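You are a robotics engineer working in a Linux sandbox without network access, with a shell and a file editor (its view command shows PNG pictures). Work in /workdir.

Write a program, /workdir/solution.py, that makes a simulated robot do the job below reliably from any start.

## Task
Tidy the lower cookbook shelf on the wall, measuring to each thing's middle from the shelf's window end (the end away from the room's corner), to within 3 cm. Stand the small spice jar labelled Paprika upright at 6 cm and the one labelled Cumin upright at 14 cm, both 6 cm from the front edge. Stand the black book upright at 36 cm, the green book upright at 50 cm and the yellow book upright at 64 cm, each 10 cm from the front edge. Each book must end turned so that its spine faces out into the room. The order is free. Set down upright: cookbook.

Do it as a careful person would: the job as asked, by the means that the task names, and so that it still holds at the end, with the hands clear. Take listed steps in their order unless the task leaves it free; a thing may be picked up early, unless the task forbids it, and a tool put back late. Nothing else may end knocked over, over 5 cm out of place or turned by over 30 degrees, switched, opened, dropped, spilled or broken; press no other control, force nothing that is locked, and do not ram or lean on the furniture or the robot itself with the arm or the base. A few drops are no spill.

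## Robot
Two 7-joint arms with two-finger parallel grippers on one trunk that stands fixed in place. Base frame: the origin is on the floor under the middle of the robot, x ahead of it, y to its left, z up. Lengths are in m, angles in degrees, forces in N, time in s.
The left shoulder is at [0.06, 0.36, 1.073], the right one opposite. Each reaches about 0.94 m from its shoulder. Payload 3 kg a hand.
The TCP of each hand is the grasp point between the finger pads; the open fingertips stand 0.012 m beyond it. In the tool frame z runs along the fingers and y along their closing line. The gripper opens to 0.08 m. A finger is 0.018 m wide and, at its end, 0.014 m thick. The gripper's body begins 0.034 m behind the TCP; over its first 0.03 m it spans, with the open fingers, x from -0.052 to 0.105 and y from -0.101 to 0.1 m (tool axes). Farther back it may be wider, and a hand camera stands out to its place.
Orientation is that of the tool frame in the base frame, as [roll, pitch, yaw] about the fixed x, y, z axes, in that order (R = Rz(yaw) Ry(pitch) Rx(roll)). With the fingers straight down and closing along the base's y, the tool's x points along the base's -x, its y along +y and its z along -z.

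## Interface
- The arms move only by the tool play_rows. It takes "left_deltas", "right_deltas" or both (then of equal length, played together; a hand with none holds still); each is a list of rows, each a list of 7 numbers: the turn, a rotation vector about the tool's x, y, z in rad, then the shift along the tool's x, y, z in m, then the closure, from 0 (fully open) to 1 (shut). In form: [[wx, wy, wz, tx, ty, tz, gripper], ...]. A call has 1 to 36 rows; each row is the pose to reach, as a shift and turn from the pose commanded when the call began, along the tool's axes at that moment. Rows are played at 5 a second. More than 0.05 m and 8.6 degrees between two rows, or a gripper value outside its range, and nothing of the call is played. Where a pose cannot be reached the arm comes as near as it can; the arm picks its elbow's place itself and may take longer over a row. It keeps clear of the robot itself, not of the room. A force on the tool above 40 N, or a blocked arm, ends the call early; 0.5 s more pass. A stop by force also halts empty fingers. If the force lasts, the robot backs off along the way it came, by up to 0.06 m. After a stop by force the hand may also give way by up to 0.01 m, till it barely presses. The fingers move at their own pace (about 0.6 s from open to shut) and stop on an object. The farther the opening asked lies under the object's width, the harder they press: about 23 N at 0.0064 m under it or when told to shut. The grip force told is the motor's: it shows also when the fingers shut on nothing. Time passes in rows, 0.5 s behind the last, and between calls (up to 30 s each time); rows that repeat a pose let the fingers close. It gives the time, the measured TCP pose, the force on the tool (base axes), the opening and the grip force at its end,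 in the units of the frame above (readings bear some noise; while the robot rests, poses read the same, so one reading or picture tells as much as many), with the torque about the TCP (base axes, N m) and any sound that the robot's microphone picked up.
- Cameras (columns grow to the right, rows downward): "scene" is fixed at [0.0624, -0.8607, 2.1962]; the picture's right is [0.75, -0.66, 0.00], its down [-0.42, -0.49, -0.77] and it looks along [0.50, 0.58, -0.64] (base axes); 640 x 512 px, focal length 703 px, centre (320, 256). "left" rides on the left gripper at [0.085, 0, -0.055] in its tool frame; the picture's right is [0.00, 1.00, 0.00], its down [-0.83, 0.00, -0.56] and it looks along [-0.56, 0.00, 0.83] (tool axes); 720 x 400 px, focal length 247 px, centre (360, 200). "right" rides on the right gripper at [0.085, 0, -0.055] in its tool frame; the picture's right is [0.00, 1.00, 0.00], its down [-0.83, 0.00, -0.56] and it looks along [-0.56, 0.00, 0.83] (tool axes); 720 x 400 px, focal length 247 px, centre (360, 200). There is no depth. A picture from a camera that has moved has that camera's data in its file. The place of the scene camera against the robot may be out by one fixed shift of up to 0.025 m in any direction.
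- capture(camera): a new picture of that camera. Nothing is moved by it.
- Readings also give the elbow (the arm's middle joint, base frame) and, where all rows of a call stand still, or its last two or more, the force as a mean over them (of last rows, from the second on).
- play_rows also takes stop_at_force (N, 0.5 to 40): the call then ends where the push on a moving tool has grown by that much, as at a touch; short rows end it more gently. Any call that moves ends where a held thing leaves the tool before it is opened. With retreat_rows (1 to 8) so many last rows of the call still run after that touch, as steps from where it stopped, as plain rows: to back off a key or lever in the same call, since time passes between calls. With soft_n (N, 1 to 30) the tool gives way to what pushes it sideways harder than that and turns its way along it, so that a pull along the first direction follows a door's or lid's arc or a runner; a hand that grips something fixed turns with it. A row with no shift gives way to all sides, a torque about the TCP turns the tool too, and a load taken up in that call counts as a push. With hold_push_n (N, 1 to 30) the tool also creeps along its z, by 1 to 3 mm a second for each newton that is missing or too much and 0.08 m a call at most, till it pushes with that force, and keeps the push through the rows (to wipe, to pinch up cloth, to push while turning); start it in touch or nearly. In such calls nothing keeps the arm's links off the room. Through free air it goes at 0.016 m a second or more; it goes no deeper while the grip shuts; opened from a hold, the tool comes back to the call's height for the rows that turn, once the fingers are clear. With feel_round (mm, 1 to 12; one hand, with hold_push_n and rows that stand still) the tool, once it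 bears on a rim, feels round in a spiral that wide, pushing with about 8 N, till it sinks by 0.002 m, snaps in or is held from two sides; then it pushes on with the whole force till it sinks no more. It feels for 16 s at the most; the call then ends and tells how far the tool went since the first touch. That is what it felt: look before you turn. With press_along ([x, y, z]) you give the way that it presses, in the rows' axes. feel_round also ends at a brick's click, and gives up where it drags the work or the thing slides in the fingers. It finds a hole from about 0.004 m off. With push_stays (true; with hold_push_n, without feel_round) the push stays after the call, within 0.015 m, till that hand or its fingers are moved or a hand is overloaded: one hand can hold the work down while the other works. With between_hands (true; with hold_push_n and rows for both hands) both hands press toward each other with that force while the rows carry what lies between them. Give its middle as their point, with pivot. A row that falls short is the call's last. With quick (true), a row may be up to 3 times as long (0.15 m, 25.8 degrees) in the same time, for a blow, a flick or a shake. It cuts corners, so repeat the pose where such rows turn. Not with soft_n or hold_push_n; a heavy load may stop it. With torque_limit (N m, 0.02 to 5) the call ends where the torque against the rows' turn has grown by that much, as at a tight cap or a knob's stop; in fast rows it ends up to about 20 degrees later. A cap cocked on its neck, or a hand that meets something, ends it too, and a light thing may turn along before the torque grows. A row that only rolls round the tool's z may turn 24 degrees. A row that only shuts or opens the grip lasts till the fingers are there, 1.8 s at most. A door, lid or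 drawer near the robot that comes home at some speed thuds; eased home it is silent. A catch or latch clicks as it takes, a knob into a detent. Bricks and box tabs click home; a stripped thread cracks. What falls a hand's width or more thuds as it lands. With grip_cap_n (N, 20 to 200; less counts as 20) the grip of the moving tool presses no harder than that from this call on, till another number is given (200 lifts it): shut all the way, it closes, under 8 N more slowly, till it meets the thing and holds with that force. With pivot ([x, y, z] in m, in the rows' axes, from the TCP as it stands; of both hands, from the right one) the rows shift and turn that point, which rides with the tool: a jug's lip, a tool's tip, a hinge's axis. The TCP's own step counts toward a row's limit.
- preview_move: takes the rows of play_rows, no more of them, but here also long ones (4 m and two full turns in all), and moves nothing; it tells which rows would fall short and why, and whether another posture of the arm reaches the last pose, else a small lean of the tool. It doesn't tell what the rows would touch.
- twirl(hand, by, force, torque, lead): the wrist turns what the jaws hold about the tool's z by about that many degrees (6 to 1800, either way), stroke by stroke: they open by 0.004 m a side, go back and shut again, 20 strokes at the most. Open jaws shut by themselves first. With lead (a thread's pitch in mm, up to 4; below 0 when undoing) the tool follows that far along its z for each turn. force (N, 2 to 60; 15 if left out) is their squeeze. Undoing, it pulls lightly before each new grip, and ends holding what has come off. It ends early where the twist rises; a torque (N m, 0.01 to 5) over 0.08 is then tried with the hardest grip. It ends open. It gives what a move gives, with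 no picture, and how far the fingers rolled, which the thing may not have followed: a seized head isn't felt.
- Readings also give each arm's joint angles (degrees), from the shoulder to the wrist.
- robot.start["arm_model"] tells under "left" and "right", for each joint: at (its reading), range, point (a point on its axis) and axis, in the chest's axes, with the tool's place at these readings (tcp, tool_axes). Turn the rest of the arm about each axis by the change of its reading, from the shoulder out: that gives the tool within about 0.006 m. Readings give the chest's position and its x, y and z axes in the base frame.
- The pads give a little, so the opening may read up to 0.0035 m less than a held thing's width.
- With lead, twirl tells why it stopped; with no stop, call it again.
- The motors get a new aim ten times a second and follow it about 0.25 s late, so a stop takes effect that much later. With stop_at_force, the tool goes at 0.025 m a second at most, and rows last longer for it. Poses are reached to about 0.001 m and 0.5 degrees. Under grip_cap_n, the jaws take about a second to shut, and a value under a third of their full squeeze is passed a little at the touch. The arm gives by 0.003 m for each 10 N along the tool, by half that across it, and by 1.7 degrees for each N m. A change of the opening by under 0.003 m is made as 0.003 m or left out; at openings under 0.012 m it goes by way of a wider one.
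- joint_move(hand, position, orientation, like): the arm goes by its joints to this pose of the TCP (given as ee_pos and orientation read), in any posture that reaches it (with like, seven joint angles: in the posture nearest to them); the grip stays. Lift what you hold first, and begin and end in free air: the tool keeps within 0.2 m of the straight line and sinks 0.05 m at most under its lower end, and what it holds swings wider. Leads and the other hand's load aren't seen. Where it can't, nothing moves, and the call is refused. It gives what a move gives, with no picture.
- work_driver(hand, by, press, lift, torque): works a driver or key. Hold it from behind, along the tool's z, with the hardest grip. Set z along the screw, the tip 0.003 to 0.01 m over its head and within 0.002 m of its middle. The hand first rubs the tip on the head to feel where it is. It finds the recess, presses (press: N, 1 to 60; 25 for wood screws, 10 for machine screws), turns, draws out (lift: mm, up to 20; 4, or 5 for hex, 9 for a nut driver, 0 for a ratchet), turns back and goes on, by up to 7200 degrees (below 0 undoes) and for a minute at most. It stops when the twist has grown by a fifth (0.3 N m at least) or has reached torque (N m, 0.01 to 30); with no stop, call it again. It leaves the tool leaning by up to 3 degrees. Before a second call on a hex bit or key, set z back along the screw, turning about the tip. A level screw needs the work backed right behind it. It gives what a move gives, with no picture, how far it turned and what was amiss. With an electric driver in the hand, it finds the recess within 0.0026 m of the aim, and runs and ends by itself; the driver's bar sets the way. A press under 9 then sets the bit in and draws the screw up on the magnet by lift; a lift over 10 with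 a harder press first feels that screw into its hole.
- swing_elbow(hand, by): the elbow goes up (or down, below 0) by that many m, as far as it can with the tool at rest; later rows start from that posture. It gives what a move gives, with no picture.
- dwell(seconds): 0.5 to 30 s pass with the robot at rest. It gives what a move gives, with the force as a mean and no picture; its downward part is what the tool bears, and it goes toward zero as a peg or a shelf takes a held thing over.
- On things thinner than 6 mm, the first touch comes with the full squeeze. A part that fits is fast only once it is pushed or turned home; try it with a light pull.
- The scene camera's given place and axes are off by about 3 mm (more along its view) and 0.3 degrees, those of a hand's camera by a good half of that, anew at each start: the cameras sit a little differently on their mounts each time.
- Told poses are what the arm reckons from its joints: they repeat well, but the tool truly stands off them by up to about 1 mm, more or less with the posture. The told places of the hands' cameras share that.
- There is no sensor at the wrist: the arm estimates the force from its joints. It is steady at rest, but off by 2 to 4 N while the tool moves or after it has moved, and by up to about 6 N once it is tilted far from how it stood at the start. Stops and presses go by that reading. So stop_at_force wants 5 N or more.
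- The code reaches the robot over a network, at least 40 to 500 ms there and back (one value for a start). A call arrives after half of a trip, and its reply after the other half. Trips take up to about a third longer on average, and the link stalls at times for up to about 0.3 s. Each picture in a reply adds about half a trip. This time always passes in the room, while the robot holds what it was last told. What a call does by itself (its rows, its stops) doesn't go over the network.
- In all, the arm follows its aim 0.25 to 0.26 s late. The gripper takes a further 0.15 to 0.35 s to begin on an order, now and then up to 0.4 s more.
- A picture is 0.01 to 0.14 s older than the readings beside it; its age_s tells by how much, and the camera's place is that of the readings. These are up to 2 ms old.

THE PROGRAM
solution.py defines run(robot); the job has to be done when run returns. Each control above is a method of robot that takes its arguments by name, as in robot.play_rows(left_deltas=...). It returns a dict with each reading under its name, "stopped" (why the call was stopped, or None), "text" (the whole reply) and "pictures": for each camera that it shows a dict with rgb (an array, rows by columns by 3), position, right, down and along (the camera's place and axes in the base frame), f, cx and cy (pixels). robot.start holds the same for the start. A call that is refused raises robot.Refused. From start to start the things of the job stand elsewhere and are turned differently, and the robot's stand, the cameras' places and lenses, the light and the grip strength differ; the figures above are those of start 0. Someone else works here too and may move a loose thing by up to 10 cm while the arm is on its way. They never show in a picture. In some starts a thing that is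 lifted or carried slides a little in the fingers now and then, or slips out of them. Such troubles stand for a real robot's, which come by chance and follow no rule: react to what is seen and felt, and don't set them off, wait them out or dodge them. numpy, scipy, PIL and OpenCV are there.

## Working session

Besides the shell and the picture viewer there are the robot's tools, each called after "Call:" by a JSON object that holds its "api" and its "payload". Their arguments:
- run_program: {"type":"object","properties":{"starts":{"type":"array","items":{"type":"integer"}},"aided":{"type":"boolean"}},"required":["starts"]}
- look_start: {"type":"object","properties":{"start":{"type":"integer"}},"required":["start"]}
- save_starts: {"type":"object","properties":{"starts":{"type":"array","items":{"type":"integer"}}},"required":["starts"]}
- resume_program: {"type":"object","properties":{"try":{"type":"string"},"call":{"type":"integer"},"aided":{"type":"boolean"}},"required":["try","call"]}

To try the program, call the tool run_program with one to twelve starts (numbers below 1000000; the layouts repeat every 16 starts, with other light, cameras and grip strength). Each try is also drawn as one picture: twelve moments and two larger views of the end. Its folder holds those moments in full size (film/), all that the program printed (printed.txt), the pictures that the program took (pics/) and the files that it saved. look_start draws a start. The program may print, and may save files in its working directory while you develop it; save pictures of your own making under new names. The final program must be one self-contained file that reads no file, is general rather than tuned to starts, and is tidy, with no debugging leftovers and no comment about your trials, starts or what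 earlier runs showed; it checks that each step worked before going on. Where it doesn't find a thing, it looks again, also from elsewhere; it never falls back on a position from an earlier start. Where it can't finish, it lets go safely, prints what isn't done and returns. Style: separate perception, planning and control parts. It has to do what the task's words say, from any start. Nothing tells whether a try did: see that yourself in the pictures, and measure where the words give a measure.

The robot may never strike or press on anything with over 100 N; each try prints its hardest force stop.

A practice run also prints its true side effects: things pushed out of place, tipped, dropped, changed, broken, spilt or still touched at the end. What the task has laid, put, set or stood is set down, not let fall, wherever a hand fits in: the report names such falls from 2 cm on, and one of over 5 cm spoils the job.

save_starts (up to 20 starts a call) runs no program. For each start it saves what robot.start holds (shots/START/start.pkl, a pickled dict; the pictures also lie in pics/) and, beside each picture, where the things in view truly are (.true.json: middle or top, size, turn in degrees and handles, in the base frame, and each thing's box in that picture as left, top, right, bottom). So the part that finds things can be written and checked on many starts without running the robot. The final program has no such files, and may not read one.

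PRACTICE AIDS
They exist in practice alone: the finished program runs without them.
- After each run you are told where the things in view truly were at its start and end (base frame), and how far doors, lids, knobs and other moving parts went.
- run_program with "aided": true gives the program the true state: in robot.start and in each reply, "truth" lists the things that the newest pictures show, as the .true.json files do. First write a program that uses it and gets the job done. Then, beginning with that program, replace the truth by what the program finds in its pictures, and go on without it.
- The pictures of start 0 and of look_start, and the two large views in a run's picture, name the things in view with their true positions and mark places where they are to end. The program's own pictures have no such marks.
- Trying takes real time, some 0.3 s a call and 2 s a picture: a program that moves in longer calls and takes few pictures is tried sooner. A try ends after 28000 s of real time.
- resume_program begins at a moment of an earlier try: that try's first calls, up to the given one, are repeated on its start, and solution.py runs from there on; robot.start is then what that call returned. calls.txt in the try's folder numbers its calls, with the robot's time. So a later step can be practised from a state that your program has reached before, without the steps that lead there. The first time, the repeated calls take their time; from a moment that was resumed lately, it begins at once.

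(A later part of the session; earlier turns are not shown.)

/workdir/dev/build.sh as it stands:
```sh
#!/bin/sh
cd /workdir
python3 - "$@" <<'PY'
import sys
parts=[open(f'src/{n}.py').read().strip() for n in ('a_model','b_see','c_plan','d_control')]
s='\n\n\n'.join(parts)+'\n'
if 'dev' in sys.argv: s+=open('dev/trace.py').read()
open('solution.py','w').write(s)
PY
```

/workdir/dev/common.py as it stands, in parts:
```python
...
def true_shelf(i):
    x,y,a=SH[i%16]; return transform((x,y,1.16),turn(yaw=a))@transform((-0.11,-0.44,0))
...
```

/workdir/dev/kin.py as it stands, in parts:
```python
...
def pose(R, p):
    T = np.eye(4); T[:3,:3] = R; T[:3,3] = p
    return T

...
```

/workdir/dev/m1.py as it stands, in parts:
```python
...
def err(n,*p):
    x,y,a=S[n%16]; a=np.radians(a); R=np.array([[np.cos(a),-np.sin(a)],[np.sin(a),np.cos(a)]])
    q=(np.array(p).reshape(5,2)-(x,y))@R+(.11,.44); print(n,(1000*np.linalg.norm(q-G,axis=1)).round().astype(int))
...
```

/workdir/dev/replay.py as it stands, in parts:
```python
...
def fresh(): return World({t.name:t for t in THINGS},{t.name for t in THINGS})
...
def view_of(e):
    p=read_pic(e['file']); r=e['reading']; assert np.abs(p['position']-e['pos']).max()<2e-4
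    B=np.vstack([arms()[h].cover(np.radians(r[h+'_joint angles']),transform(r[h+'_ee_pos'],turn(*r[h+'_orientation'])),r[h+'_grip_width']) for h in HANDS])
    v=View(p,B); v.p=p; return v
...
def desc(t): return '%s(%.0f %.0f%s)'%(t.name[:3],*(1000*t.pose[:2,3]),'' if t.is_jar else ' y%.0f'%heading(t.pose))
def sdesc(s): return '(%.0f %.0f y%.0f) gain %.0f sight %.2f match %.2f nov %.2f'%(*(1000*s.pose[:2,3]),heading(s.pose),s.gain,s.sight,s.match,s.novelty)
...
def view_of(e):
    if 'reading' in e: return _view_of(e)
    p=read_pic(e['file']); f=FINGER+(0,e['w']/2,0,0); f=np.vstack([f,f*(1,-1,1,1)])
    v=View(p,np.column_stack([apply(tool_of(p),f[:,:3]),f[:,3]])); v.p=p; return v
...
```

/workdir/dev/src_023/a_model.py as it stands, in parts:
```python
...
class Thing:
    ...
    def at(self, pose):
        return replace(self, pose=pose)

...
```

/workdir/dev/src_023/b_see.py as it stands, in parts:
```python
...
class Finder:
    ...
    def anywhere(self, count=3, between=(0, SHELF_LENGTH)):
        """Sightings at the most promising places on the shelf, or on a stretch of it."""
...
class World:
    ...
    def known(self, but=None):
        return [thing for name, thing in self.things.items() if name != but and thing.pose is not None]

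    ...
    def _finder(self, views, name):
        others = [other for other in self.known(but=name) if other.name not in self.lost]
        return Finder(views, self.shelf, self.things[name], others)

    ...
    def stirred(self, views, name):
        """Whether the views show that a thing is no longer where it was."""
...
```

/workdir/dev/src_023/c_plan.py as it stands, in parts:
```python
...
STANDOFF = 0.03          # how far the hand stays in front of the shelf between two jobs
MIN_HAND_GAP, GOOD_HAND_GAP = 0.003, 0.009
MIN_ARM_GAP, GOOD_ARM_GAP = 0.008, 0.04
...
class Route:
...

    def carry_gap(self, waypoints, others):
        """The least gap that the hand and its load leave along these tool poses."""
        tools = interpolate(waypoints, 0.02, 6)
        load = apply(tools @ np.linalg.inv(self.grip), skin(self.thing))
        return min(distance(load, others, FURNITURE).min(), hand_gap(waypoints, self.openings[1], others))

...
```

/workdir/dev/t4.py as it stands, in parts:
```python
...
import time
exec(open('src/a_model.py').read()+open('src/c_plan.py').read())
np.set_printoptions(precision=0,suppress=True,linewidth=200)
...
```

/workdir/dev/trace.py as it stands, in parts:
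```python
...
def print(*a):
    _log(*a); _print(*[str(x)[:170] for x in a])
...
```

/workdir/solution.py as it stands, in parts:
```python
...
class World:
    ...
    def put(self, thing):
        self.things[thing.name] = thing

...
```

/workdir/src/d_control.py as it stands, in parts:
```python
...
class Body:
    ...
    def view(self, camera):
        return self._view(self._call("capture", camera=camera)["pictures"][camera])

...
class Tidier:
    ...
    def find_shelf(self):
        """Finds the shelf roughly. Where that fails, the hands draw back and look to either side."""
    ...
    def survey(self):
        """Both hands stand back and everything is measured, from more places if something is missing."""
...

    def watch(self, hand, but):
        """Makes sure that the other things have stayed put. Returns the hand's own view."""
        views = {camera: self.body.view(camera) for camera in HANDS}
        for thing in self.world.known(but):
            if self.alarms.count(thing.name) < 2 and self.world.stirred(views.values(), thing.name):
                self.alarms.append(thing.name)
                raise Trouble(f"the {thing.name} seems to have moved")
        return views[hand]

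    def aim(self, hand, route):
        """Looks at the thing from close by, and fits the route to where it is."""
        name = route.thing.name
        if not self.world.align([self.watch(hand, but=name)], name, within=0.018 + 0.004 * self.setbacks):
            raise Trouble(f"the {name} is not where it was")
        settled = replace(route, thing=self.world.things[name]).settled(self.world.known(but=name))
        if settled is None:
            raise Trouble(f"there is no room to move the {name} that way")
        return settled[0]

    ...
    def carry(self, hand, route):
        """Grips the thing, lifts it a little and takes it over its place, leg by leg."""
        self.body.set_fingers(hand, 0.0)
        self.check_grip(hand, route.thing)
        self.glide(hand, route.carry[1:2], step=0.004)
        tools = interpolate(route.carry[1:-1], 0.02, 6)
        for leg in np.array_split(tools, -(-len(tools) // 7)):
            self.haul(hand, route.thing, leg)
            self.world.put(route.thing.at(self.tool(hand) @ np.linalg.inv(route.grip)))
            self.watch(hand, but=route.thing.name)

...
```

```bash
cd /workdir; python3 - <<'E'
import cv2,numpy as np
R='runs/028_start%s/pics/%s.png'
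rows=[np.hstack([cv2.imread(R%(s,a)),cv2.imread(R%(s,b))]) for s,a,b in(('123458','088_left','089_right'),('5013','092_left','093_right'),('5013','115_left','116_right'))]
cv2.imwrite('view/a.png',np.vstack(rows))
E
sed -n 1,60p dev/replay.py
```

```text
"""Rebuild the program's views from a run folder (needs log.json)."""
import sys; sys.path[:0]=['/workdir/dev']
from data import *
import time
for f in ('a_model','b_see','c_plan'):
    exec(compile(open(f'/workdir/src/{f}.py').read(),f,'exec'))
_arms={}
def arms():
    if not _arms:
        s=load(0); _arms.update({h:Arm(s,h) for h in HANDS})
    return _arms
def fresh(): return World({t.name:t for t in THINGS},{t.name for t in THINGS})
def pics(run):
    log=json.load(open(f'/workdir/runs/{run}/log.json'))
    files=sorted(f for f in glob.glob(f'/workdir/runs/{run}/pics/*.png') if not os.path.basename(f).startswith('000'))
    start=int(re.search(r'start(\d+)',run).group(1))
    try: S=true_shelf(start)
    except Exception: S=true_shelf(start%16)
    out={}; state={}
    for f,e in zip(files,log):
        state={**state,**true_things(e['truth'],S)}
        out[e['n']]=dict(e,file=f,true=dict(state),S=S)
    return out
def view_of(e):
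    p=read_pic(e['file']); r=e['reading']; assert np.abs(p['position']-e['pos']).max()<2e-4
    B=np.vstack([arms()[h].cover(np.radians(r[h+'_joint angles']),transform(r[h+'_ee_pos'],turn(*r[h+'_orientation'])),r[h+'_grip_width']) for h in HANDS])
    v=View(p,B); v.p=p; return v
def world_of(e):
    w=fresh(); w.shelf=np.array(e['shelf'])
    for n,P in e['things'].items(): w.put(w.things[n].at(np.array(P))); w.lost.discard(n)
    return w
CC={'green':(0,200,0),'red':(255,0,0),'wood':(150,80,30),'yellow':(255,255,0),'black':(0,0,120),'pale':(220,220,220)}
def class_image(v): return (sum(v.shares[k][...,None]*np.array(c) for k,c in CC.items())*(0.5+0.5*v.clear[...,None])).clip(0,255).astype(np.uint8)
def overlay(v,w,classes=False):
    a=class_image(v) if classes else v.p['rgb'].copy()
    q={**v.p,'cx':v.p['cx']-.5,'cy':v.p['cy']-.5}
    for T in w.known(): draw_box(a,q,w.shelf@T.pose,-T.half,T.half,(255,0,255),1)
    draw_box(a,q,w.shelf,np.array((0,0,-.018)),np.array((.22,.88,0)),(0,255,255),1)
    return a
def desc(t): return '%s(%.0f %.0f%s)'%(t.name[:3],*(1000*t.pose[:2,3]),'' if t.is_jar else ' y%.0f'%heading(t.pose))
def sdesc(s): return '(%.0f %.0f y%.0f) gain %.0f sight %.2f match %.2f nov %.2f'%(*(1000*s.pose[:2,3]),heading(s.pose),s.gain,s.sight,s.match,s.novelty)
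def shelf_err(S,T):
    d=np.linalg.inv(T)@S; m=apply(d,np.array([[.11,.44,0]]))[0]-(.11,.44,0)
    return np.append(m*1000,heading(d)).round(1)
def tool_of(p):
    R=np.array([p['right'],p['down'],p['along']]).T@np.array([[0,1,0],[-.829,0,-.559],[-.559,0,.829]])
    return transform(p['position']-R@np.array([.085,0,-.055]),R)
_view_of=view_of
def view_of(e):
    if 'reading' in e: return _view_of(e)
    p=read_pic(e['file']); f=FINGER+(0,e['w']/2,0,0); f=np.vstack([f,f*(1,-1,1,1)])
    v=View(p,np.column_stack([apply(tool_of(p),f[:,:3]),f[:,3]])); v.p=p; return v
def survey_pairs(run):
    P=pics(run); ns=sorted(P)
    if 'reading' not in P[ns[0]]: return P,[ns[:2],ns[-2:]]
    L=open(f'/workdir/runs/{run}/trace.txt').read().split('\n'); out=[]
    for i,l in enumerate(L):
        if l.startswith('SURVEY') and 'pic left' in L[i-2]: out.append([int(L[i-2].split()[0]),int(L[i-1].split()[0])])
    return P,out
def true_world(e,shelf):
```

View /workdir/view/a.png

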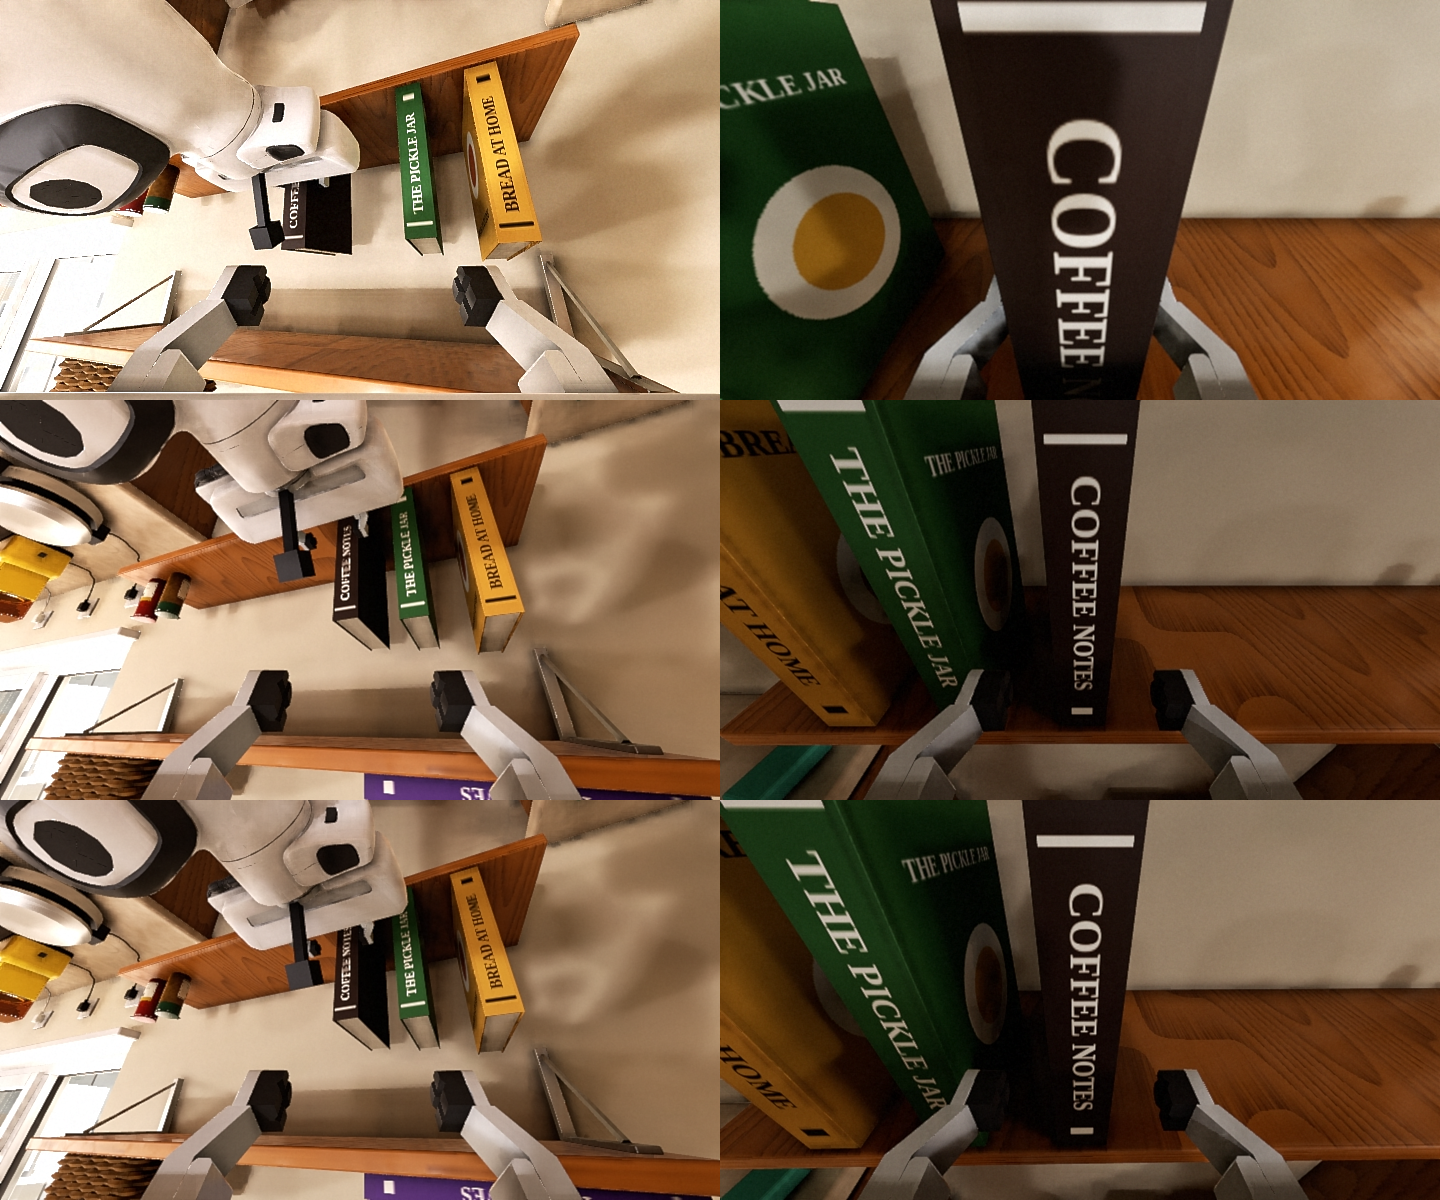

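```bash
cd /workdir/dev; cat > f1.py <<'E'
from replay import *
def vw(run,n,w=.08):
    f=glob.glob(f'/workdir/runs/{run}/pics/{n:03d}_*.png')[0]; return view_of(dict(file=f,w=w))
for run,lay,sv,al,blk in(('028_start5013',5,(101,102),(92,93),None),('028_start5013',5,(101,102),(115,116),None),('028_start123458',2,(99,100),(88,89),None)):
    V=[vw(run,n) for n in sv]; w=fresh(); w.shelf=true_shelf(lay); w.find_shelf(V); w.survey(V); print([desc(t) for t in w.known()],w.lost)
    A=[vw(run,n) for n in al]
    for VV in (A,A[:1],A[1:]):
        f=w._finder(VV,'paprika jar'); t=w.things['paprika jar']
        print('  ',w.stirred(VV,'paprika jar'),'here',sdesc(f.at(t.pose)),'|',[sdesc(s) for s in f.anywhere(1,between=t.pose[1,3]+np.array([-.11,.11]))])
E
python3 f1.py
```

```text
['pap(57 64)', 'cum(59 137)', 'bla(86 601 y-0)', 'gre(80 685 y0)', 'yel(90 777 y0)'] set()
   False here (57 64 y0) gain 17 sight 1.24 match 0.36 nov 0.17 | ['(50 94 y0) gain 110 sight 0.89 match 0.70 nov 0.73']
   False here (57 64 y0) gain 17 sight 1.24 match 0.36 nov 0.17 | ['(50 94 y0) gain 110 sight 0.89 match 0.70 nov 0.73']
   False here (57 64 y0) gain 0 sight 0.00 match 0.00 nov 0.00 | []
['pap(57 64)', 'cum(59 137)', 'bla(86 601 y-0)', 'gre(80 685 y0)', 'yel(90 777 y0)'] set()
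   False here (57 64 y0) gain 18 sight 1.24 match 0.35 nov 0.18 | ['(50 94 y0) gain 110 sight 0.90 match 0.69 nov 0.74']
   False here (57 64 y0) gain 18 sight 1.24 match 0.35 nov 0.18 | ['(50 94 y0) gain 110 sight 0.90 match 0.69 nov 0.74']
   False here (57 64 y0) gain 0 sight 0.00 match 0.00 nov 0.00 | []
['pap(54 63)', 'cum(55 142)', 'bla(69 529 y0)', 'gre(79 688 y0)', 'yel(89 778 y0)'] set()
   True here (54 63 y0) gain -134 sight 1.18 match 0.23 nov -1.87 | ['(51 106 y0) gain 3 sight 0.54 match 0.48 nov 0.04']
   True here (54 63 y0) gain -134 sight 1.18 match 0.23 nov -1.87 | ['(51 106 y0) gain 3 sight 0.54 match 0.48 nov 0.04']
   False here (54 63 y0) gain 0 sight 0.00 match 0.00 nov 0.00 | []
```

```bash
cd /workdir; python3 - <<'E'
p='src/c_plan.py'; s=open(p).read()
s=s.replace('''MIN_HAND_GAP, GOOD_HAND_GAP =''','''NEARBY = 0.27            # from this far beside a route, someone could move a thing into the hand's way
MIN_HAND_GAP, GOOD_HAND_GAP =''',1)
s=s.replace('''    def carry_gap(self''','''    def passes(self, other):
        low, high = sorted((self.thing.pose[1, 3], self.target[1, 3]))
        return low - NEARBY < other.pose[1, 3] < high + NEARBY

    def carry_gap(self''',1)
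open(p,'w').write(s)
p='src/d_control.py'; s=open(p).read()
s=s.replace('''    def watch(self, hand, but):
        """Makes sure that the other things have stayed put. Returns the hand's own view."""''','''    def watch(self, hand, route):
        """Makes sure that the things beside a route have stayed put. Returns the hand's own view."""''')
s=s.replace("for thing in self.world.known(but):","for thing in filter(route.passes, self.world.known(but=route.thing.name)):")
s=s.replace("self.watch(hand, but=name)","self.watch(hand, route)").replace("self.watch(hand, but=route.thing.name)","self.watch(hand, route)")
open(p,'w').write(s)
E
dev/build.sh; python3 -c "import solution"; diff dev/final_025.py solution.py; awk 'length>120' solution.py | wc -l
```

```text
566a567
> NEARBY = 0.27            # from this far beside a route, someone could move a thing into the hand's way
787a789,792
>     def passes(self, other):
>         low, high = sorted((self.thing.pose[1, 3], self.target[1, 3]))
>         return low - NEARBY < other.pose[1, 3] < high + NEARBY
> 
1260,1261c1265,1266
<     def watch(self, hand, but):
<         """Makes sure that the other things have stayed put. Returns the hand's own view."""
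---
>     def watch(self, hand, route):
>         """Makes sure that the things beside a route have stayed put. Returns the hand's own view."""
1263c1268
<         for thing in self.world.known(but):
---
>         for thing in filter(route.passes, self.world.known(but=route.thing.name)):
1272c1277
<         if not self.world.align([self.watch(hand, but=name)], name, within=0.018 + 0.004 * self.setbacks):
---
>         if not self.world.align([self.watch(hand, route)], name, within=0.018 + 0.004 * self.setbacks):
1318c1323
<             self.watch(hand, but=route.thing.name)
---
>             self.watch(hand, route)
1348c1353
<         if not self.world.align([self.watch(hand, but=name)], name, within=0.025):
---
>         if not self.world.align([self.watch(hand, route)], name, within=0.025):
0
```

Call:
{"api": "run_program", "payload": {"starts": [7001,7002,7003,7004,7005,7006,7007,7008,7009,7010,7012,7013]}}

```text
start 7001: the program ran to its end; ended at 277 s after 154 calls; force stops 0; side effects: none; picture: runs/030_start7001/film.png
truly, at the start (base frame, m): paprika jar middle [0.793, -0.039, 1.209], turned 142.0 degrees; lower cookbook shelf top [0.84, -0.01, 1.16], turned 90.0 degrees; cumin jar middle [0.802, 0.05, 1.209], turned -135.0 degrees; cookbook middle [0.815, 0.153, 1.26], turned -90.0 degrees; cookbook middle [0.81, 0.239, 1.265], turned -90.0 degrees; cookbook middle [0.82, 0.329, 1.27], turned -90.0 degrees; cumin jar flip lid middle [0.801, 0.051, 1.261], turned to -0.0 degrees (shut 0.0, open 125.0); woven basket middle [0.814, -0.26, 1.57], turned -90.0 degrees; cookbook middle [0.829, 0.297, 1.531], turned -88.0 degrees; paprika jar flip lid middle [0.794, -0.038, 1.261], turned to -0.0 degrees (shut 0.0, open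 125.0)
truly, at the end (base frame, m): paprika jar middle [0.79, -0.391, 1.209], turned 117.0 degrees; cumin jar middle [0.794, -0.311, 1.209], turned -180.0 degrees; cookbook middle [0.83, -0.091, 1.26], turned -90.0 degrees; cookbook middle [0.829, 0.05, 1.265], turned -90.0 degrees; cookbook middle [0.827, 0.189, 1.27], turned -90.0 degrees; cumin jar flip lid middle [0.793, -0.31, 1.261], turned to -0.0 degrees (shut 0.0, open 125.0); paprika jar flip lid middle [0.791, -0.39, 1.261], turned to -0.0 degrees (shut 0.0, open 125.0); cookbook middle [0.829, 0.297, 1.531], turned -88.0 degrees; woven basket middle [0.814, -0.26, 1.57], turned -90.0 degrees
truly, parts that move: cumin jar flip lid turns from 0 (shut) to 125 (open) degrees: -0 at the start, -0 to -0 on the way, -0 at the end; paprika jar flip lid turns from 0 (shut) to 125 (open) degrees: -0 at the start, -0 to -0 on the way, -0 at the end; waffle iron lid turns from 0 (shut) to 100 (open) degrees: -0 at the start, -0 to -0 on the way, -0 at the end
Done: both jars and all three books stand in their places.

start 7002: the program ran to its end; ended at 326 s after 153 calls; force stops 0; side effects: none; picture: runs/030_start7002/film.png
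truly, at the start (base frame, m): paprika jar middle [0.622, -0.08, 1.209], turned -87.0 degrees; lower cookbook shelf top [0.69, -0.01, 1.16], turned 90.0 degrees; cumin jar middle [0.621, 0.068, 1.209], turned 163.0 degrees; cookbook middle [0.665, 0.153, 1.26], turned -90.0 degrees; cookbook middle [0.66, 0.239, 1.265], turned -90.0 degrees; cookbook middle [0.67, 0.329, 1.27], turned -90.0 degrees; paprika jar flip lid middle [0.621, -0.08, 1.261], turned to -0.0 degrees (shut 0.0, open 125.0); cumin jar flip lid middle [0.621, 0.069, 1.261], turned to -0.0 degrees (shut 0.0, open 125.0); woven basket middle [0.664, -0.26, 1.57], turned -90.0 degrees; cookbook middle [0.679, 0.297, 1.531], turned -88.0 degrees
truly, at the end (base frame, m): paprika jar middle [0.636, -0.386, 1.209], turned -112.0 degrees; cumin jar middle [0.64, -0.307, 1.209], turned 123.0 degrees; cookbook middle [0.677, -0.086, 1.26], turned -90.0 degrees; cookbook middle [0.678, 0.053, 1.265], turned -90.0 degrees; cookbook middle [0.677, 0.193, 1.27], turned -90.0 degrees; cumin jar flip lid middle [0.641, -0.307, 1.261], turned to -0.0 degrees (shut 0.0, open 125.0); woven basket middle [0.664, -0.26, 1.57], turned -90.0 degrees; cookbook middle [0.679, 0.297, 1.531], turned -88.0 degrees; paprika jar flip lid middle [0.635, -0.385, 1.261], turned to -0.0 degrees (shut 0.0, open 125.0)
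truly, parts that move: paprika jar flip lid turns from 0 (shut) to 125 (open) degrees: -0 at the start, -0 to -0 on the way, -0 at the end; cumin jar flip lid turns from 0 (shut) to 125 (open) degrees: -0 at the start, -0 to -0 on the way, -0 at the end; waffle iron lid turns from 0 (shut) to 100 (open) degrees: -0 at the start, -0 to -0 on the way, -0 at the end
Done: both jars and all three books stand in their places.

start 7003: the program ran to its end; ended at 278 s after 156 calls; force stops 0; side effects: none; picture: runs/030_start7003/film.png
truly, at the start (base frame, m): paprika jar middle [0.688, 0.025, 1.209], turned 163.0 degrees; lower cookbook shelf top [0.74, 0.09, 1.16], turned 90.0 degrees; cumin jar middle [0.68, 0.191, 1.209], turned -91.0 degrees; cookbook middle [0.715, 0.253, 1.26], turned -90.0 degrees; cookbook middle [0.71, 0.339, 1.265], turned -90.0 degrees; cookbook middle [0.72, 0.429, 1.27], turned -90.0 degrees; paprika jar flip lid middle [0.688, 0.026, 1.261], turned to -0.0 degrees (shut 0.0, open 125.0); woven basket middle [0.714, -0.16, 1.57], turned -90.0 degrees; cookbook middle [0.729, 0.397, 1.531], turned -88.0 degrees; cumin jar flip lid middle [0.679, 0.191, 1.261], turned to -0.0 degrees (shut 0.0, open 125.0)
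truly, at the end (base frame, m): paprika jar middle [0.682, -0.286, 1.209], turned 138.0 degrees; cumin jar middle [0.692, -0.209, 1.209], turned -151.0 degrees; cookbook middle [0.734, 0.01, 1.26], turned -91.0 degrees; cookbook middle [0.732, 0.149, 1.265], turned -91.0 degrees; cookbook middle [0.733, 0.288, 1.27], turned -91.0 degrees; cumin jar flip lid middle [0.691, -0.208, 1.261], turned to -0.0 degrees (shut 0.0, open 125.0); cookbook middle [0.729, 0.397, 1.531], turned -88.0 degrees; paprika jar flip lid middle [0.683, -0.286, 1.261], turned to -0.0 degrees (shut 0.0, open 125.0); woven basket middle [0.714, -0.16, 1.57], turned -90.0 degrees
truly, parts that move: paprika jar flip lid turns from 0 (shut) to 125 (open) degrees: -0 at the start, -0 to -0 on the way, -0 at the end; cumin jar flip lid turns from 0 (shut) to 125 (open) degrees: -0 at the start, -0 to -0 on the way, -0 at the end; waffle iron lid turns from 0 (shut) to 100 (open) degrees: -0 at the start, -0 to -0 on the way, -0 at the end
Done: both jars and all three books stand in their places.

start 7004: the program ran to its end; ended at 288 s after 152 calls; force stops 0; side effects: none; picture: runs/030_start7004/film.png
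truly, at the start (base frame, m): paprika jar middle [0.783, -0.045, 1.209], turned -153.0 degrees; lower cookbook shelf top [0.84, -0.01, 1.16], turned 90.0 degrees; cumin jar middle [0.775, 0.045, 1.209], turned 43.0 degrees; cookbook middle [0.815, 0.153, 1.26], turned -90.0 degrees; cookbook middle [0.81, 0.239, 1.265], turned -90.0 degrees; cookbook middle [0.82, 0.329, 1.27], turned -90.0 degrees; paprika jar flip lid middle [0.783, -0.044, 1.261], turned to -0.0 degrees (shut 0.0, open 125.0); cumin jar flip lid middle [0.776, 0.044, 1.261], turned to -0.0 degrees (shut 0.0, open 125.0); woven basket middle [0.814, -0.26, 1.57], turned -90.0 degrees
truly, at the end (base frame, m): paprika jar middle [0.788, -0.393, 1.209], turned 173.0 degrees; cumin jar middle [0.792, -0.314, 1.209], turned 2.0 degrees; cookbook middle [0.83, -0.094, 1.26], turned -91.0 degrees; cookbook middle [0.831, 0.047, 1.265], turned -91.0 degrees; cookbook middle [0.826, 0.187, 1.27], turned -90.0 degrees; cumin jar flip lid middle [0.792, -0.315, 1.261], turned to -0.0 degrees (shut 0.0, open 125.0); paprika jar flip lid middle [0.788, -0.393, 1.261], turned to -0.0 degrees (shut 0.0, open 125.0); cookbook middle [0.829, 0.297, 1.531], turned -88.0 degrees; woven basket middle [0.814, -0.26, 1.57], turned -90.0 degrees
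truly, parts that move: paprika jar flip lid turns from 0 (shut) to 125 (open) degrees: -0 at the start, -0 to -0 on the way, -0 at the end; cumin jar flip lid turns from 0 (shut) to 125 (open) degrees: -0 at the start, -0 to -0 on the way, -0 at the end; waffle iron lid turns from 0 (shut) to 100 (open) degrees: -0 at the start, -0 to -0 on the way, -0 at the end
Done: both jars and all three books stand in their places.

start 7005: the program ran to its end; ended at 257 s after 146 calls; force stops 0; side effects: none; picture: runs/030_start7005/film.png
truly, at the start (base frame, m): paprika jar middle [0.609, -0.186, 1.209], turned -112.0 degrees; lower cookbook shelf top [0.64, -0.01, 1.16], turned 90.0 degrees; cumin jar middle [0.609, -0.028, 1.209], turned -98.0 degrees; cookbook middle [0.615, 0.153, 1.26], turned -90.0 degrees; cookbook middle [0.61, 0.239, 1.265], turned -90.0 degrees; cookbook middle [0.62, 0.329, 1.27], turned -90.0 degrees; paprika jar flip lid middle [0.608, -0.186, 1.261], turned to -0.0 degrees (shut 0.0, open 125.0); woven basket middle [0.614, -0.26, 1.57], turned -90.0 degrees; cookbook middle [0.629, 0.297, 1.531], turned -88.0 degrees; cumin jar flip lid middle [0.608, -0.028, 1.261], turned to -0.0 degrees (shut 0.0, open 125.0)
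truly, at the end (base frame, m): paprika jar middle [0.591, -0.389, 1.209], turned -122.0 degrees; cumin jar middle [0.591, -0.311, 1.209], turned -123.0 degrees; cookbook middle [0.632, -0.09, 1.26], turned -90.0 degrees; cookbook middle [0.632, 0.051, 1.265], turned -90.0 degrees; cookbook middle [0.631, 0.19, 1.27], turned -90.0 degrees; cumin jar flip lid middle [0.59, -0.311, 1.261], turned to -0.0 degrees (shut 0.0, open 125.0); woven basket middle [0.614, -0.26, 1.57], turned -90.0 degrees; cookbook middle [0.629, 0.297, 1.531], turned -88.0 degrees; paprika jar flip lid middle [0.591, -0.388, 1.261], turned to -0.0 degrees (shut 0.0, open 125.0)
truly, parts that move: paprika jar flip lid turns from 0 (shut) to 125 (open) degrees: -0 at the start, -0 to -0 on the way, -0 at the end; cumin jar flip lid turns from 0 (shut) to 125 (open) degrees: -0 at the start, -0 to -0 on the way, -0 at the end; waffle iron lid turns from 0 (shut) to 100 (open) degrees: -0 at the start, -0 to -0 on the way, -0 at the end
Done: both jars and all three books stand in their places.

start 7006: the program ran to its end; ended at 236 s after 142 calls; force stops 0; side effects: none; picture: runs/030_start7006/film.png
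truly, at the start (base frame, m): paprika jar middle [0.703, -0.188, 1.209], turned 41.0 degrees; lower cookbook shelf top [0.74, -0.01, 1.16], turned 90.0 degrees; cumin jar middle [0.708, -0.022, 1.209], turned -75.0 degrees; cookbook middle [0.715, 0.153, 1.26], turned -90.0 degrees; cookbook middle [0.71, 0.239, 1.265], turned -90.0 degrees; cookbook middle [0.72, 0.329, 1.27], turned -90.0 degrees; paprika jar flip lid middle [0.704, -0.188, 1.261], turned to -0.0 degrees (shut 0.0, open 125.0); cumin jar flip lid middle [0.707, -0.022, 1.261], turned to -0.0 degrees (shut 0.0, open 125.0); woven basket middle [0.714, -0.26, 1.57], turned -90.0 degrees; cookbook middle [0.729, 0.297, 1.531], turned -88.0 degrees
truly, at the end (base frame, m): paprika jar middle [0.688, -0.384, 1.209], turned 31.0 degrees; cumin jar middle [0.692, -0.306, 1.209], turned -100.0 degrees; cookbook middle [0.731, -0.086, 1.26], turned -91.0 degrees; cookbook middle [0.731, 0.055, 1.265], turned -90.0 degrees; cookbook middle [0.731, 0.192, 1.27], turned -91.0 degrees; cumin jar flip lid middle [0.691, -0.306, 1.261], turned to -0.0 degrees (shut 0.0, open 125.0); woven basket middle [0.714, -0.26, 1.57], turned -90.0 degrees; cookbook middle [0.729, 0.297, 1.531], turned -88.0 degrees; paprika jar flip lid middle [0.689, -0.385, 1.261], turned to -0.0 degrees (shut 0.0, open 125.0)
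truly, parts that move: paprika jar flip lid turns from 0 (shut) to 125 (open) degrees: -0 at the start, -0 to -0 on the way, -0 at the end; cumin jar flip lid turns from 0 (shut) to 125 (open) degrees: -0 at the start, -0 to -0 on the way, -0 at the end; waffle iron lid turns from 0 (shut) to 100 (open) degrees: -0 at the start, -0 to -0 on the way, -0 at the end
Done: both jars and all three books stand in their places.

start 7007: the program ran to its end; ended at 303 s after 151 calls; force stops 0; side effects: none; picture: runs/030_start7007/film.png
truly, at the start (base frame, m): paprika jar middle [0.69, -0.13, 1.209], turned -90.0 degrees; lower cookbook shelf top [0.74, -0.01, 1.16], turned 90.0 degrees; cumin jar middle [0.677, 0.092, 1.209], turned 95.0 degrees; cookbook middle [0.715, 0.153, 1.26], turned -90.0 degrees; cookbook middle [0.71, 0.239, 1.265], turned -90.0 degrees; cookbook middle [0.72, 0.329, 1.27], turned -90.0 degrees; cumin jar flip lid middle [0.678, 0.092, 1.261], turned to -0.0 degrees (shut 0.0, open 125.0); cookbook middle [0.729, 0.297, 1.531], turned -88.0 degrees; paprika jar flip lid middle [0.689, -0.13, 1.261], turned to -0.0 degrees (shut 0.0, open 125.0); woven basket middle [0.714, -0.26, 1.57], turned -90.0 degrees
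truly, at the end (base frame, m): paprika jar middle [0.688, -0.386, 1.209], turned -115.0 degrees; cumin jar middle [0.688, -0.309, 1.209], turned 10.0 degrees; cookbook middle [0.731, -0.087, 1.26], turned -90.0 degrees; cookbook middle [0.734, 0.05, 1.265], turned -90.0 degrees; cookbook middle [0.728, 0.19, 1.27], turned -91.0 degrees; cumin jar flip lid middle [0.688, -0.31, 1.261], turned to -0.0 degrees (shut 0.0, open 125.0); woven basket middle [0.714, -0.26, 1.57], turned -90.0 degrees; cookbook middle [0.729, 0.297, 1.531], turned -88.0 degrees; paprika jar flip lid middle [0.687, -0.386, 1.261], turned to -0.0 degrees (shut 0.0, open 125.0)
truly, parts that move: cumin jar flip lid turns from 0 (shut) to 125 (open) degrees: -0 at the start, -0 to -0 on the way, -0 at the end; paprika jar flip lid turns from 0 (shut) to 125 (open) degrees: -0 at the start, -0 to -0 on the way, -0 at the end; waffle iron lid turns from 0 (shut) to 100 (open) degrees: -0 at the start, -0 to -0 on the way, -0 at the end
Done: both jars and all three books stand in their places.

start 7008: the program ran to its end; ended at 285 s after 149 calls; force stops 0; side effects: none; picture: runs/030_start7008/film.png
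truly, at the start (base frame, m): paprika jar middle [0.673, -0.189, 1.209], turned -150.0 degrees; lower cookbook shelf top [0.74, -0.01, 1.16], turned 90.0 degrees; cumin jar middle [0.657, -0.11, 1.209], turned -140.0 degrees; cookbook middle [0.715, 0.153, 1.26], turned -90.0 degrees; cookbook middle [0.71, 0.239, 1.265], turned -90.0 degrees; cookbook middle [0.72, 0.329, 1.27], turned -90.0 degrees; cumin jar flip lid middle [0.656, -0.109, 1.261], turned to -0.0 degrees (shut 0.0, open 125.0); cookbook middle [0.729, 0.297, 1.531], turned -88.0 degrees; paprika jar flip lid middle [0.673, -0.188, 1.261], turned to -0.0 degrees (shut 0.0, open 125.0); woven basket middle [0.714, -0.26, 1.57], turned -90.0 degrees
truly, at the end (base frame, m): paprika jar middle [0.688, -0.387, 1.209], turned -169.0 degrees; cumin jar middle [0.688, -0.306, 1.209], turned -164.0 degrees; cookbook middle [0.734, -0.087, 1.26], turned -90.0 degrees; cookbook middle [0.729, 0.054, 1.265], turned -90.0 degrees; cookbook middle [0.733, 0.192, 1.27], turned -90.0 degrees; cumin jar flip lid middle [0.688, -0.306, 1.261], turned to -0.0 degrees (shut 0.0, open 125.0); woven basket middle [0.714, -0.26, 1.57], turned -90.0 degrees; cookbook middle [0.729, 0.297, 1.531], turned -88.0 degrees; paprika jar flip lid middle [0.687, -0.386, 1.261], turned to -0.0 degrees (shut 0.0, open 125.0)
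truly, parts that move: cumin jar flip lid turns from 0 (shut) to 125 (open) degrees: -0 at the start, -0 to -0 on the way, -0 at the end; paprika jar flip lid turns from 0 (shut) to 125 (open) degrees: -0 at the start, -0 to -0 on the way, -0 at the end; waffle iron lid turns from 0 (shut) to 100 (open) degrees: -0 at the start, -0 to -0 on the way, -0 at the end; water filter tap turns from 0 (shut) to 45 (open) degrees: 0 at the start, 0 to 0 on the way, 0 at the end
Done: both jars and all three books stand in their places.

start 7009: the program ran to its end; ended at 247 s after 140 calls; force stops 0; side effects: none; picture: runs/030_start7009/film.png
truly, at the start (base frame, m): paprika jar middle [0.756, -0.207, 1.209], turned -150.0 degrees; lower cookbook shelf top [0.79, 0.04, 1.16], turned 90.0 degrees; cumin jar middle [0.757, 0.031, 1.209], turned -146.0 degrees; cookbook middle [0.765, 0.203, 1.26], turned -90.0 degrees; cookbook middle [0.76, 0.289, 1.265], turned -90.0 degrees; cookbook middle [0.77, 0.379, 1.27], turned -90.0 degrees; paprika jar flip lid middle [0.756, -0.206, 1.261], turned to -0.0 degrees (shut 0.0, open 125.0); woven basket middle [0.764, -0.21, 1.57], turned -90.0 degrees; cookbook middle [0.779, 0.347, 1.531], turned -88.0 degrees; cumin jar flip lid middle [0.756, 0.032, 1.261], turned to -0.0 degrees (shut 0.0, open 125.0)
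truly, at the end (base frame, m): paprika jar middle [0.728, -0.335, 1.209], turned -160.0 degrees; cumin jar middle [0.733, -0.257, 1.209], turned -171.0 degrees; cookbook middle [0.777, -0.037, 1.26], turned -90.0 degrees; cookbook middle [0.776, 0.1, 1.265], turned -91.0 degrees; cookbook middle [0.774, 0.241, 1.27], turned -91.0 degrees; cumin jar flip lid middle [0.733, -0.256, 1.261], turned to -0.0 degrees (shut 0.0, open 125.0); paprika jar flip lid middle [0.728, -0.334, 1.261], turned to -0.0 degrees (shut 0.0, open 125.0); woven basket middle [0.764, -0.21, 1.57], turned -90.0 degrees; cookbook middle [0.779, 0.347, 1.531], turned -88.0 degrees
truly, parts that move: paprika jar flip lid turns from 0 (shut) to 125 (open) degrees: -0 at the start, -0 to -0 on the way, -0 at the end; cumin jar flip lid turns from 0 (shut) to 125 (open) degrees: -0 at the start, -0 to -0 on the way, -0 at the end; waffle iron lid turns from 0 (shut) to 100 (open) degrees: -0 at the start, -0 to -0 on the way, -0 at the end
Done: both jars and all three books stand in their places.

start 7010: the program ran to its end; ended at 276 s after 160 calls; force stops 0; side effects: none; picture: runs/030_start7010/film.png
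truly, at the start (base frame, m): paprika jar middle [0.686, -0.224, 1.209], turned -23.0 degrees; lower cookbook shelf top [0.74, -0.01, 1.16], turned 90.0 degrees; cumin jar middle [0.667, -0.108, 1.209], turned 86.0 degrees; cookbook middle [0.715, 0.153, 1.26], turned -90.0 degrees; cookbook middle [0.71, 0.239, 1.265], turned -90.0 degrees; cookbook middle [0.72, 0.329, 1.27], turned -90.0 degrees; cumin jar flip lid middle [0.668, -0.108, 1.261], turned to -0.0 degrees (shut 0.0, open 125.0); woven basket middle [0.714, -0.26, 1.57], turned -90.0 degrees; paprika jar flip lid middle [0.686, -0.225, 1.261], turned to -0.0 degrees (shut 0.0, open 125.0)
truly, at the end (base frame, m): paprika jar middle [0.691, -0.393, 1.209], turned -63.0 degrees; cumin jar middle [0.691, -0.312, 1.209], turned 86.0 degrees; cookbook middle [0.734, -0.094, 1.26], turned -90.0 degrees; cookbook middle [0.732, 0.048, 1.265], turned -90.0 degrees; cookbook middle [0.728, 0.187, 1.27], turned -90.0 degrees; cumin jar flip lid middle [0.692, -0.312, 1.261], turned to -0.0 degrees (shut 0.0, open 125.0); woven basket middle [0.714, -0.26, 1.57], turned -90.0 degrees; cookbook middle [0.729, 0.297, 1.531], turned -88.0 degrees; paprika jar flip lid middle [0.69, -0.393, 1.261], turned to -0.0 degrees (shut 0.0, open 125.0)
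truly, parts that move: cumin jar flip lid turns from 0 (shut) to 125 (open) degrees: -0 at the start, -0 to -0 on the way, -0 at the end; paprika jar flip lid turns from 0 (shut) to 125 (open) degrees: -0 at the start, -0 to -0 on the way, -0 at the end; waffle iron lid turns from 0 (shut) to 100 (open) degrees: -0 at the start, -0 to -0 on the way, -0 at the end
Looking again: the green book seems to have slid down in the fingers
Done: both jars and all three books stand in their places.

start 7012: the program ran to its end; ended at 281 s after 140 calls; force stops 0; side effects: none; picture: runs/030_start7012/film.png
truly, at the start (base frame, m): paprika jar middle [0.682, -0.17, 1.209], turned -21.0 degrees; lower cookbook shelf top [0.74, -0.01, 1.16], turned 90.0 degrees; cumin jar middle [0.665, 0.038, 1.209], turned -81.0 degrees; cookbook middle [0.715, 0.153, 1.26], turned -90.0 degrees; cookbook middle [0.71, 0.239, 1.265], turned -90.0 degrees; cookbook middle [0.72, 0.329, 1.27], turned -90.0 degrees; cumin jar flip lid middle [0.664, 0.038, 1.261], turned to -0.0 degrees (shut 0.0, open 125.0); paprika jar flip lid middle [0.682, -0.171, 1.261], turned to -0.0 degrees (shut 0.0, open 125.0); woven basket middle [0.714, -0.26, 1.57], turned -90.0 degrees
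truly, at the end (base frame, m): paprika jar middle [0.695, -0.388, 1.209], turned -33.0 degrees; cumin jar middle [0.696, -0.31, 1.209], turned -106.0 degrees; cookbook middle [0.734, -0.09, 1.26], turned -91.0 degrees; cookbook middle [0.735, 0.049, 1.265], turned -91.0 degrees; cookbook middle [0.734, 0.19, 1.27], turned -90.0 degrees; cumin jar flip lid middle [0.695, -0.31, 1.261], turned to -0.0 degrees (shut 0.0, open 125.0); woven basket middle [0.714, -0.26, 1.57], turned -90.0 degrees; cookbook middle [0.729, 0.297, 1.531], turned -88.0 degrees; paprika jar flip lid middle [0.694, -0.389, 1.261], turned to -0.0 degrees (shut 0.0, open 125.0)
truly, parts that move: cumin jar flip lid turns from 0 (shut) to 125 (open) degrees: -0 at the start, -0 to -0 on the way, -0 at the end; paprika jar flip lid turns from 0 (shut) to 125 (open) degrees: -0 at the start, -0 to -0 on the way, -0 at the end; waffle iron lid turns from 0 (shut) to 100 (open) degrees: -0 at the start, -0 to -0 on the way, -0 at the end
Done: both jars and all three books stand in their places.

start 7013: the program ran to its end; ended at 286 s after 144 calls; force stops 0; side effects: none; picture: runs/030_start7013/film.png
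truly, at the start (base frame, m): paprika jar middle [0.521, 0.322, 1.209], turned 16.0 degrees; lower cookbook shelf top [0.46, 0.445, 1.16], turned 135.0 degrees; cumin jar middle [0.407, 0.45, 1.209], turned -135.0 degrees; cookbook middle [0.327, 0.543, 1.26], turned -45.0 degrees; cookbook middle [0.262, 0.6, 1.265], turned -45.0 degrees; cookbook middle [0.206, 0.671, 1.27], turned -45.0 degrees; cumin jar flip lid middle [0.406, 0.451, 1.261], turned to -0.0 degrees (shut 0.0, open 125.0); cookbook middle [0.235, 0.655, 1.531], turned -43.0 degrees; paprika jar flip lid middle [0.521, 0.321, 1.261], turned to -0.0 degrees (shut 0.0, open 125.0); woven basket middle [0.618, 0.25, 1.57], turned -45.0 degrees; waffle iron switch middle [0.672, -0.283, 0.935], turned to -0.0 degrees (shut 0.0, open 44.0); waffle iron lid middle [0.779, -0.196, 1.005], turned to -0.0 degrees (shut 0.0, open 100.0); waffle iron middle [0.781, -0.194, 0.95], turned -45.0 degrees
truly, at the end (base frame, m): paprika jar middle [0.691, 0.142, 1.209], turned -3.0 degrees; cumin jar middle [0.638, 0.199, 1.209], turned 171.0 degrees; cookbook middle [0.513, 0.385, 1.26], turned -46.0 degrees; cookbook middle [0.41, 0.48, 1.265], turned -46.0 degrees; cookbook middle [0.308, 0.58, 1.27], turned -45.0 degrees; cookbook middle [0.235, 0.655, 1.531], turned -43.0 degrees; cumin jar flip lid middle [0.638, 0.2, 1.261], turned to -0.0 degrees (shut 0.0, open 125.0); paprika jar flip lid middle [0.691, 0.141, 1.261], turned to -0.0 degrees (shut 0.0, open 125.0); woven basket middle [0.618, 0.25, 1.57], turned -45.0 degrees
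truly, parts that move: cumin jar flip lid turns from 0 (shut) to 125 (open) degrees: -0 at the start, -0 to -0 on the way, -0 at the end; paprika jar flip lid turns from 0 (shut) to 125 (open) degrees: -0 at the start, -0 to -0 on the way, -0 at the end; waffle iron switch turns from 0 (shut) to 44 (open) degrees: -0 at the start, -0 to -0 on the way, -0 at the end; waffle iron lid turns from 0 (shut) to 100 (open) degrees: -0 at the start, -0 to -0 on the way, -0 at the end
Done: both jars and all three books stand in their places.
```

```bash
cd /workdir; cp solution.py dev/final_030.py; python3 - <<'E'
import sys; sys.path.insert(0,'dev')
from m1 import err
err(7001,.79,-.391,.794,-.311,.83,-.091,.829,.05,.827,.189)
err(7002,.636,-.386,.64,-.307,.677,-.086,.678,.053,.677,.193)
err(7003,.682,-.286,.692,-.209,.734,.01,.732,.149,.733,.288)
err(7004,.788,-.393,.792,-.314,.83,-.094,.831,.047,.826,.187)
err(7005,.591,-.389,.591,-.311,.632,-.09,.632,.051,.631,.19)
err(7006,.688,-.384,.692,-.306,.731,-.086,.731,.055,.731,.192)
err(7007,.688,-.386,.688,-.309,.731,-.087,.734,.05,.728,.19)
err(7008,.688,-.387,.688,-.306,.734,-.087,.729,.054,.733,.192)
err(7009,.728,-.335,.733,-.257,.777,-.037,.776,.1,.774,.241)
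err(7010,.691,-.393,.691,-.312,.734,-.094,.732,.048,.728,.187)
err(7012,.695,-.388,.696,-.31,.734,-.09,.735,.049,.734,.19)
err(7013,.691,.142,.638,.199,.513,.385,.41,.48,.308,.58)
E
```

```text
7001 [1 4 1 1 3]
7002 [6 3 5 4 4]
7003 [9 2 4 2 4]
7004 [4 4 4 3 5]
7005 [1 1 2 2 1]
7006 [6 4 4 5 2]
7007 [4 2 3 4 2]
7008 [4 4 5 4 4]
7009 [13  8  4  4  6]
7010 [3 2 6 3 4]
7012 [5 6 4 5 4]
7013 [3 2 5 1 4]
```

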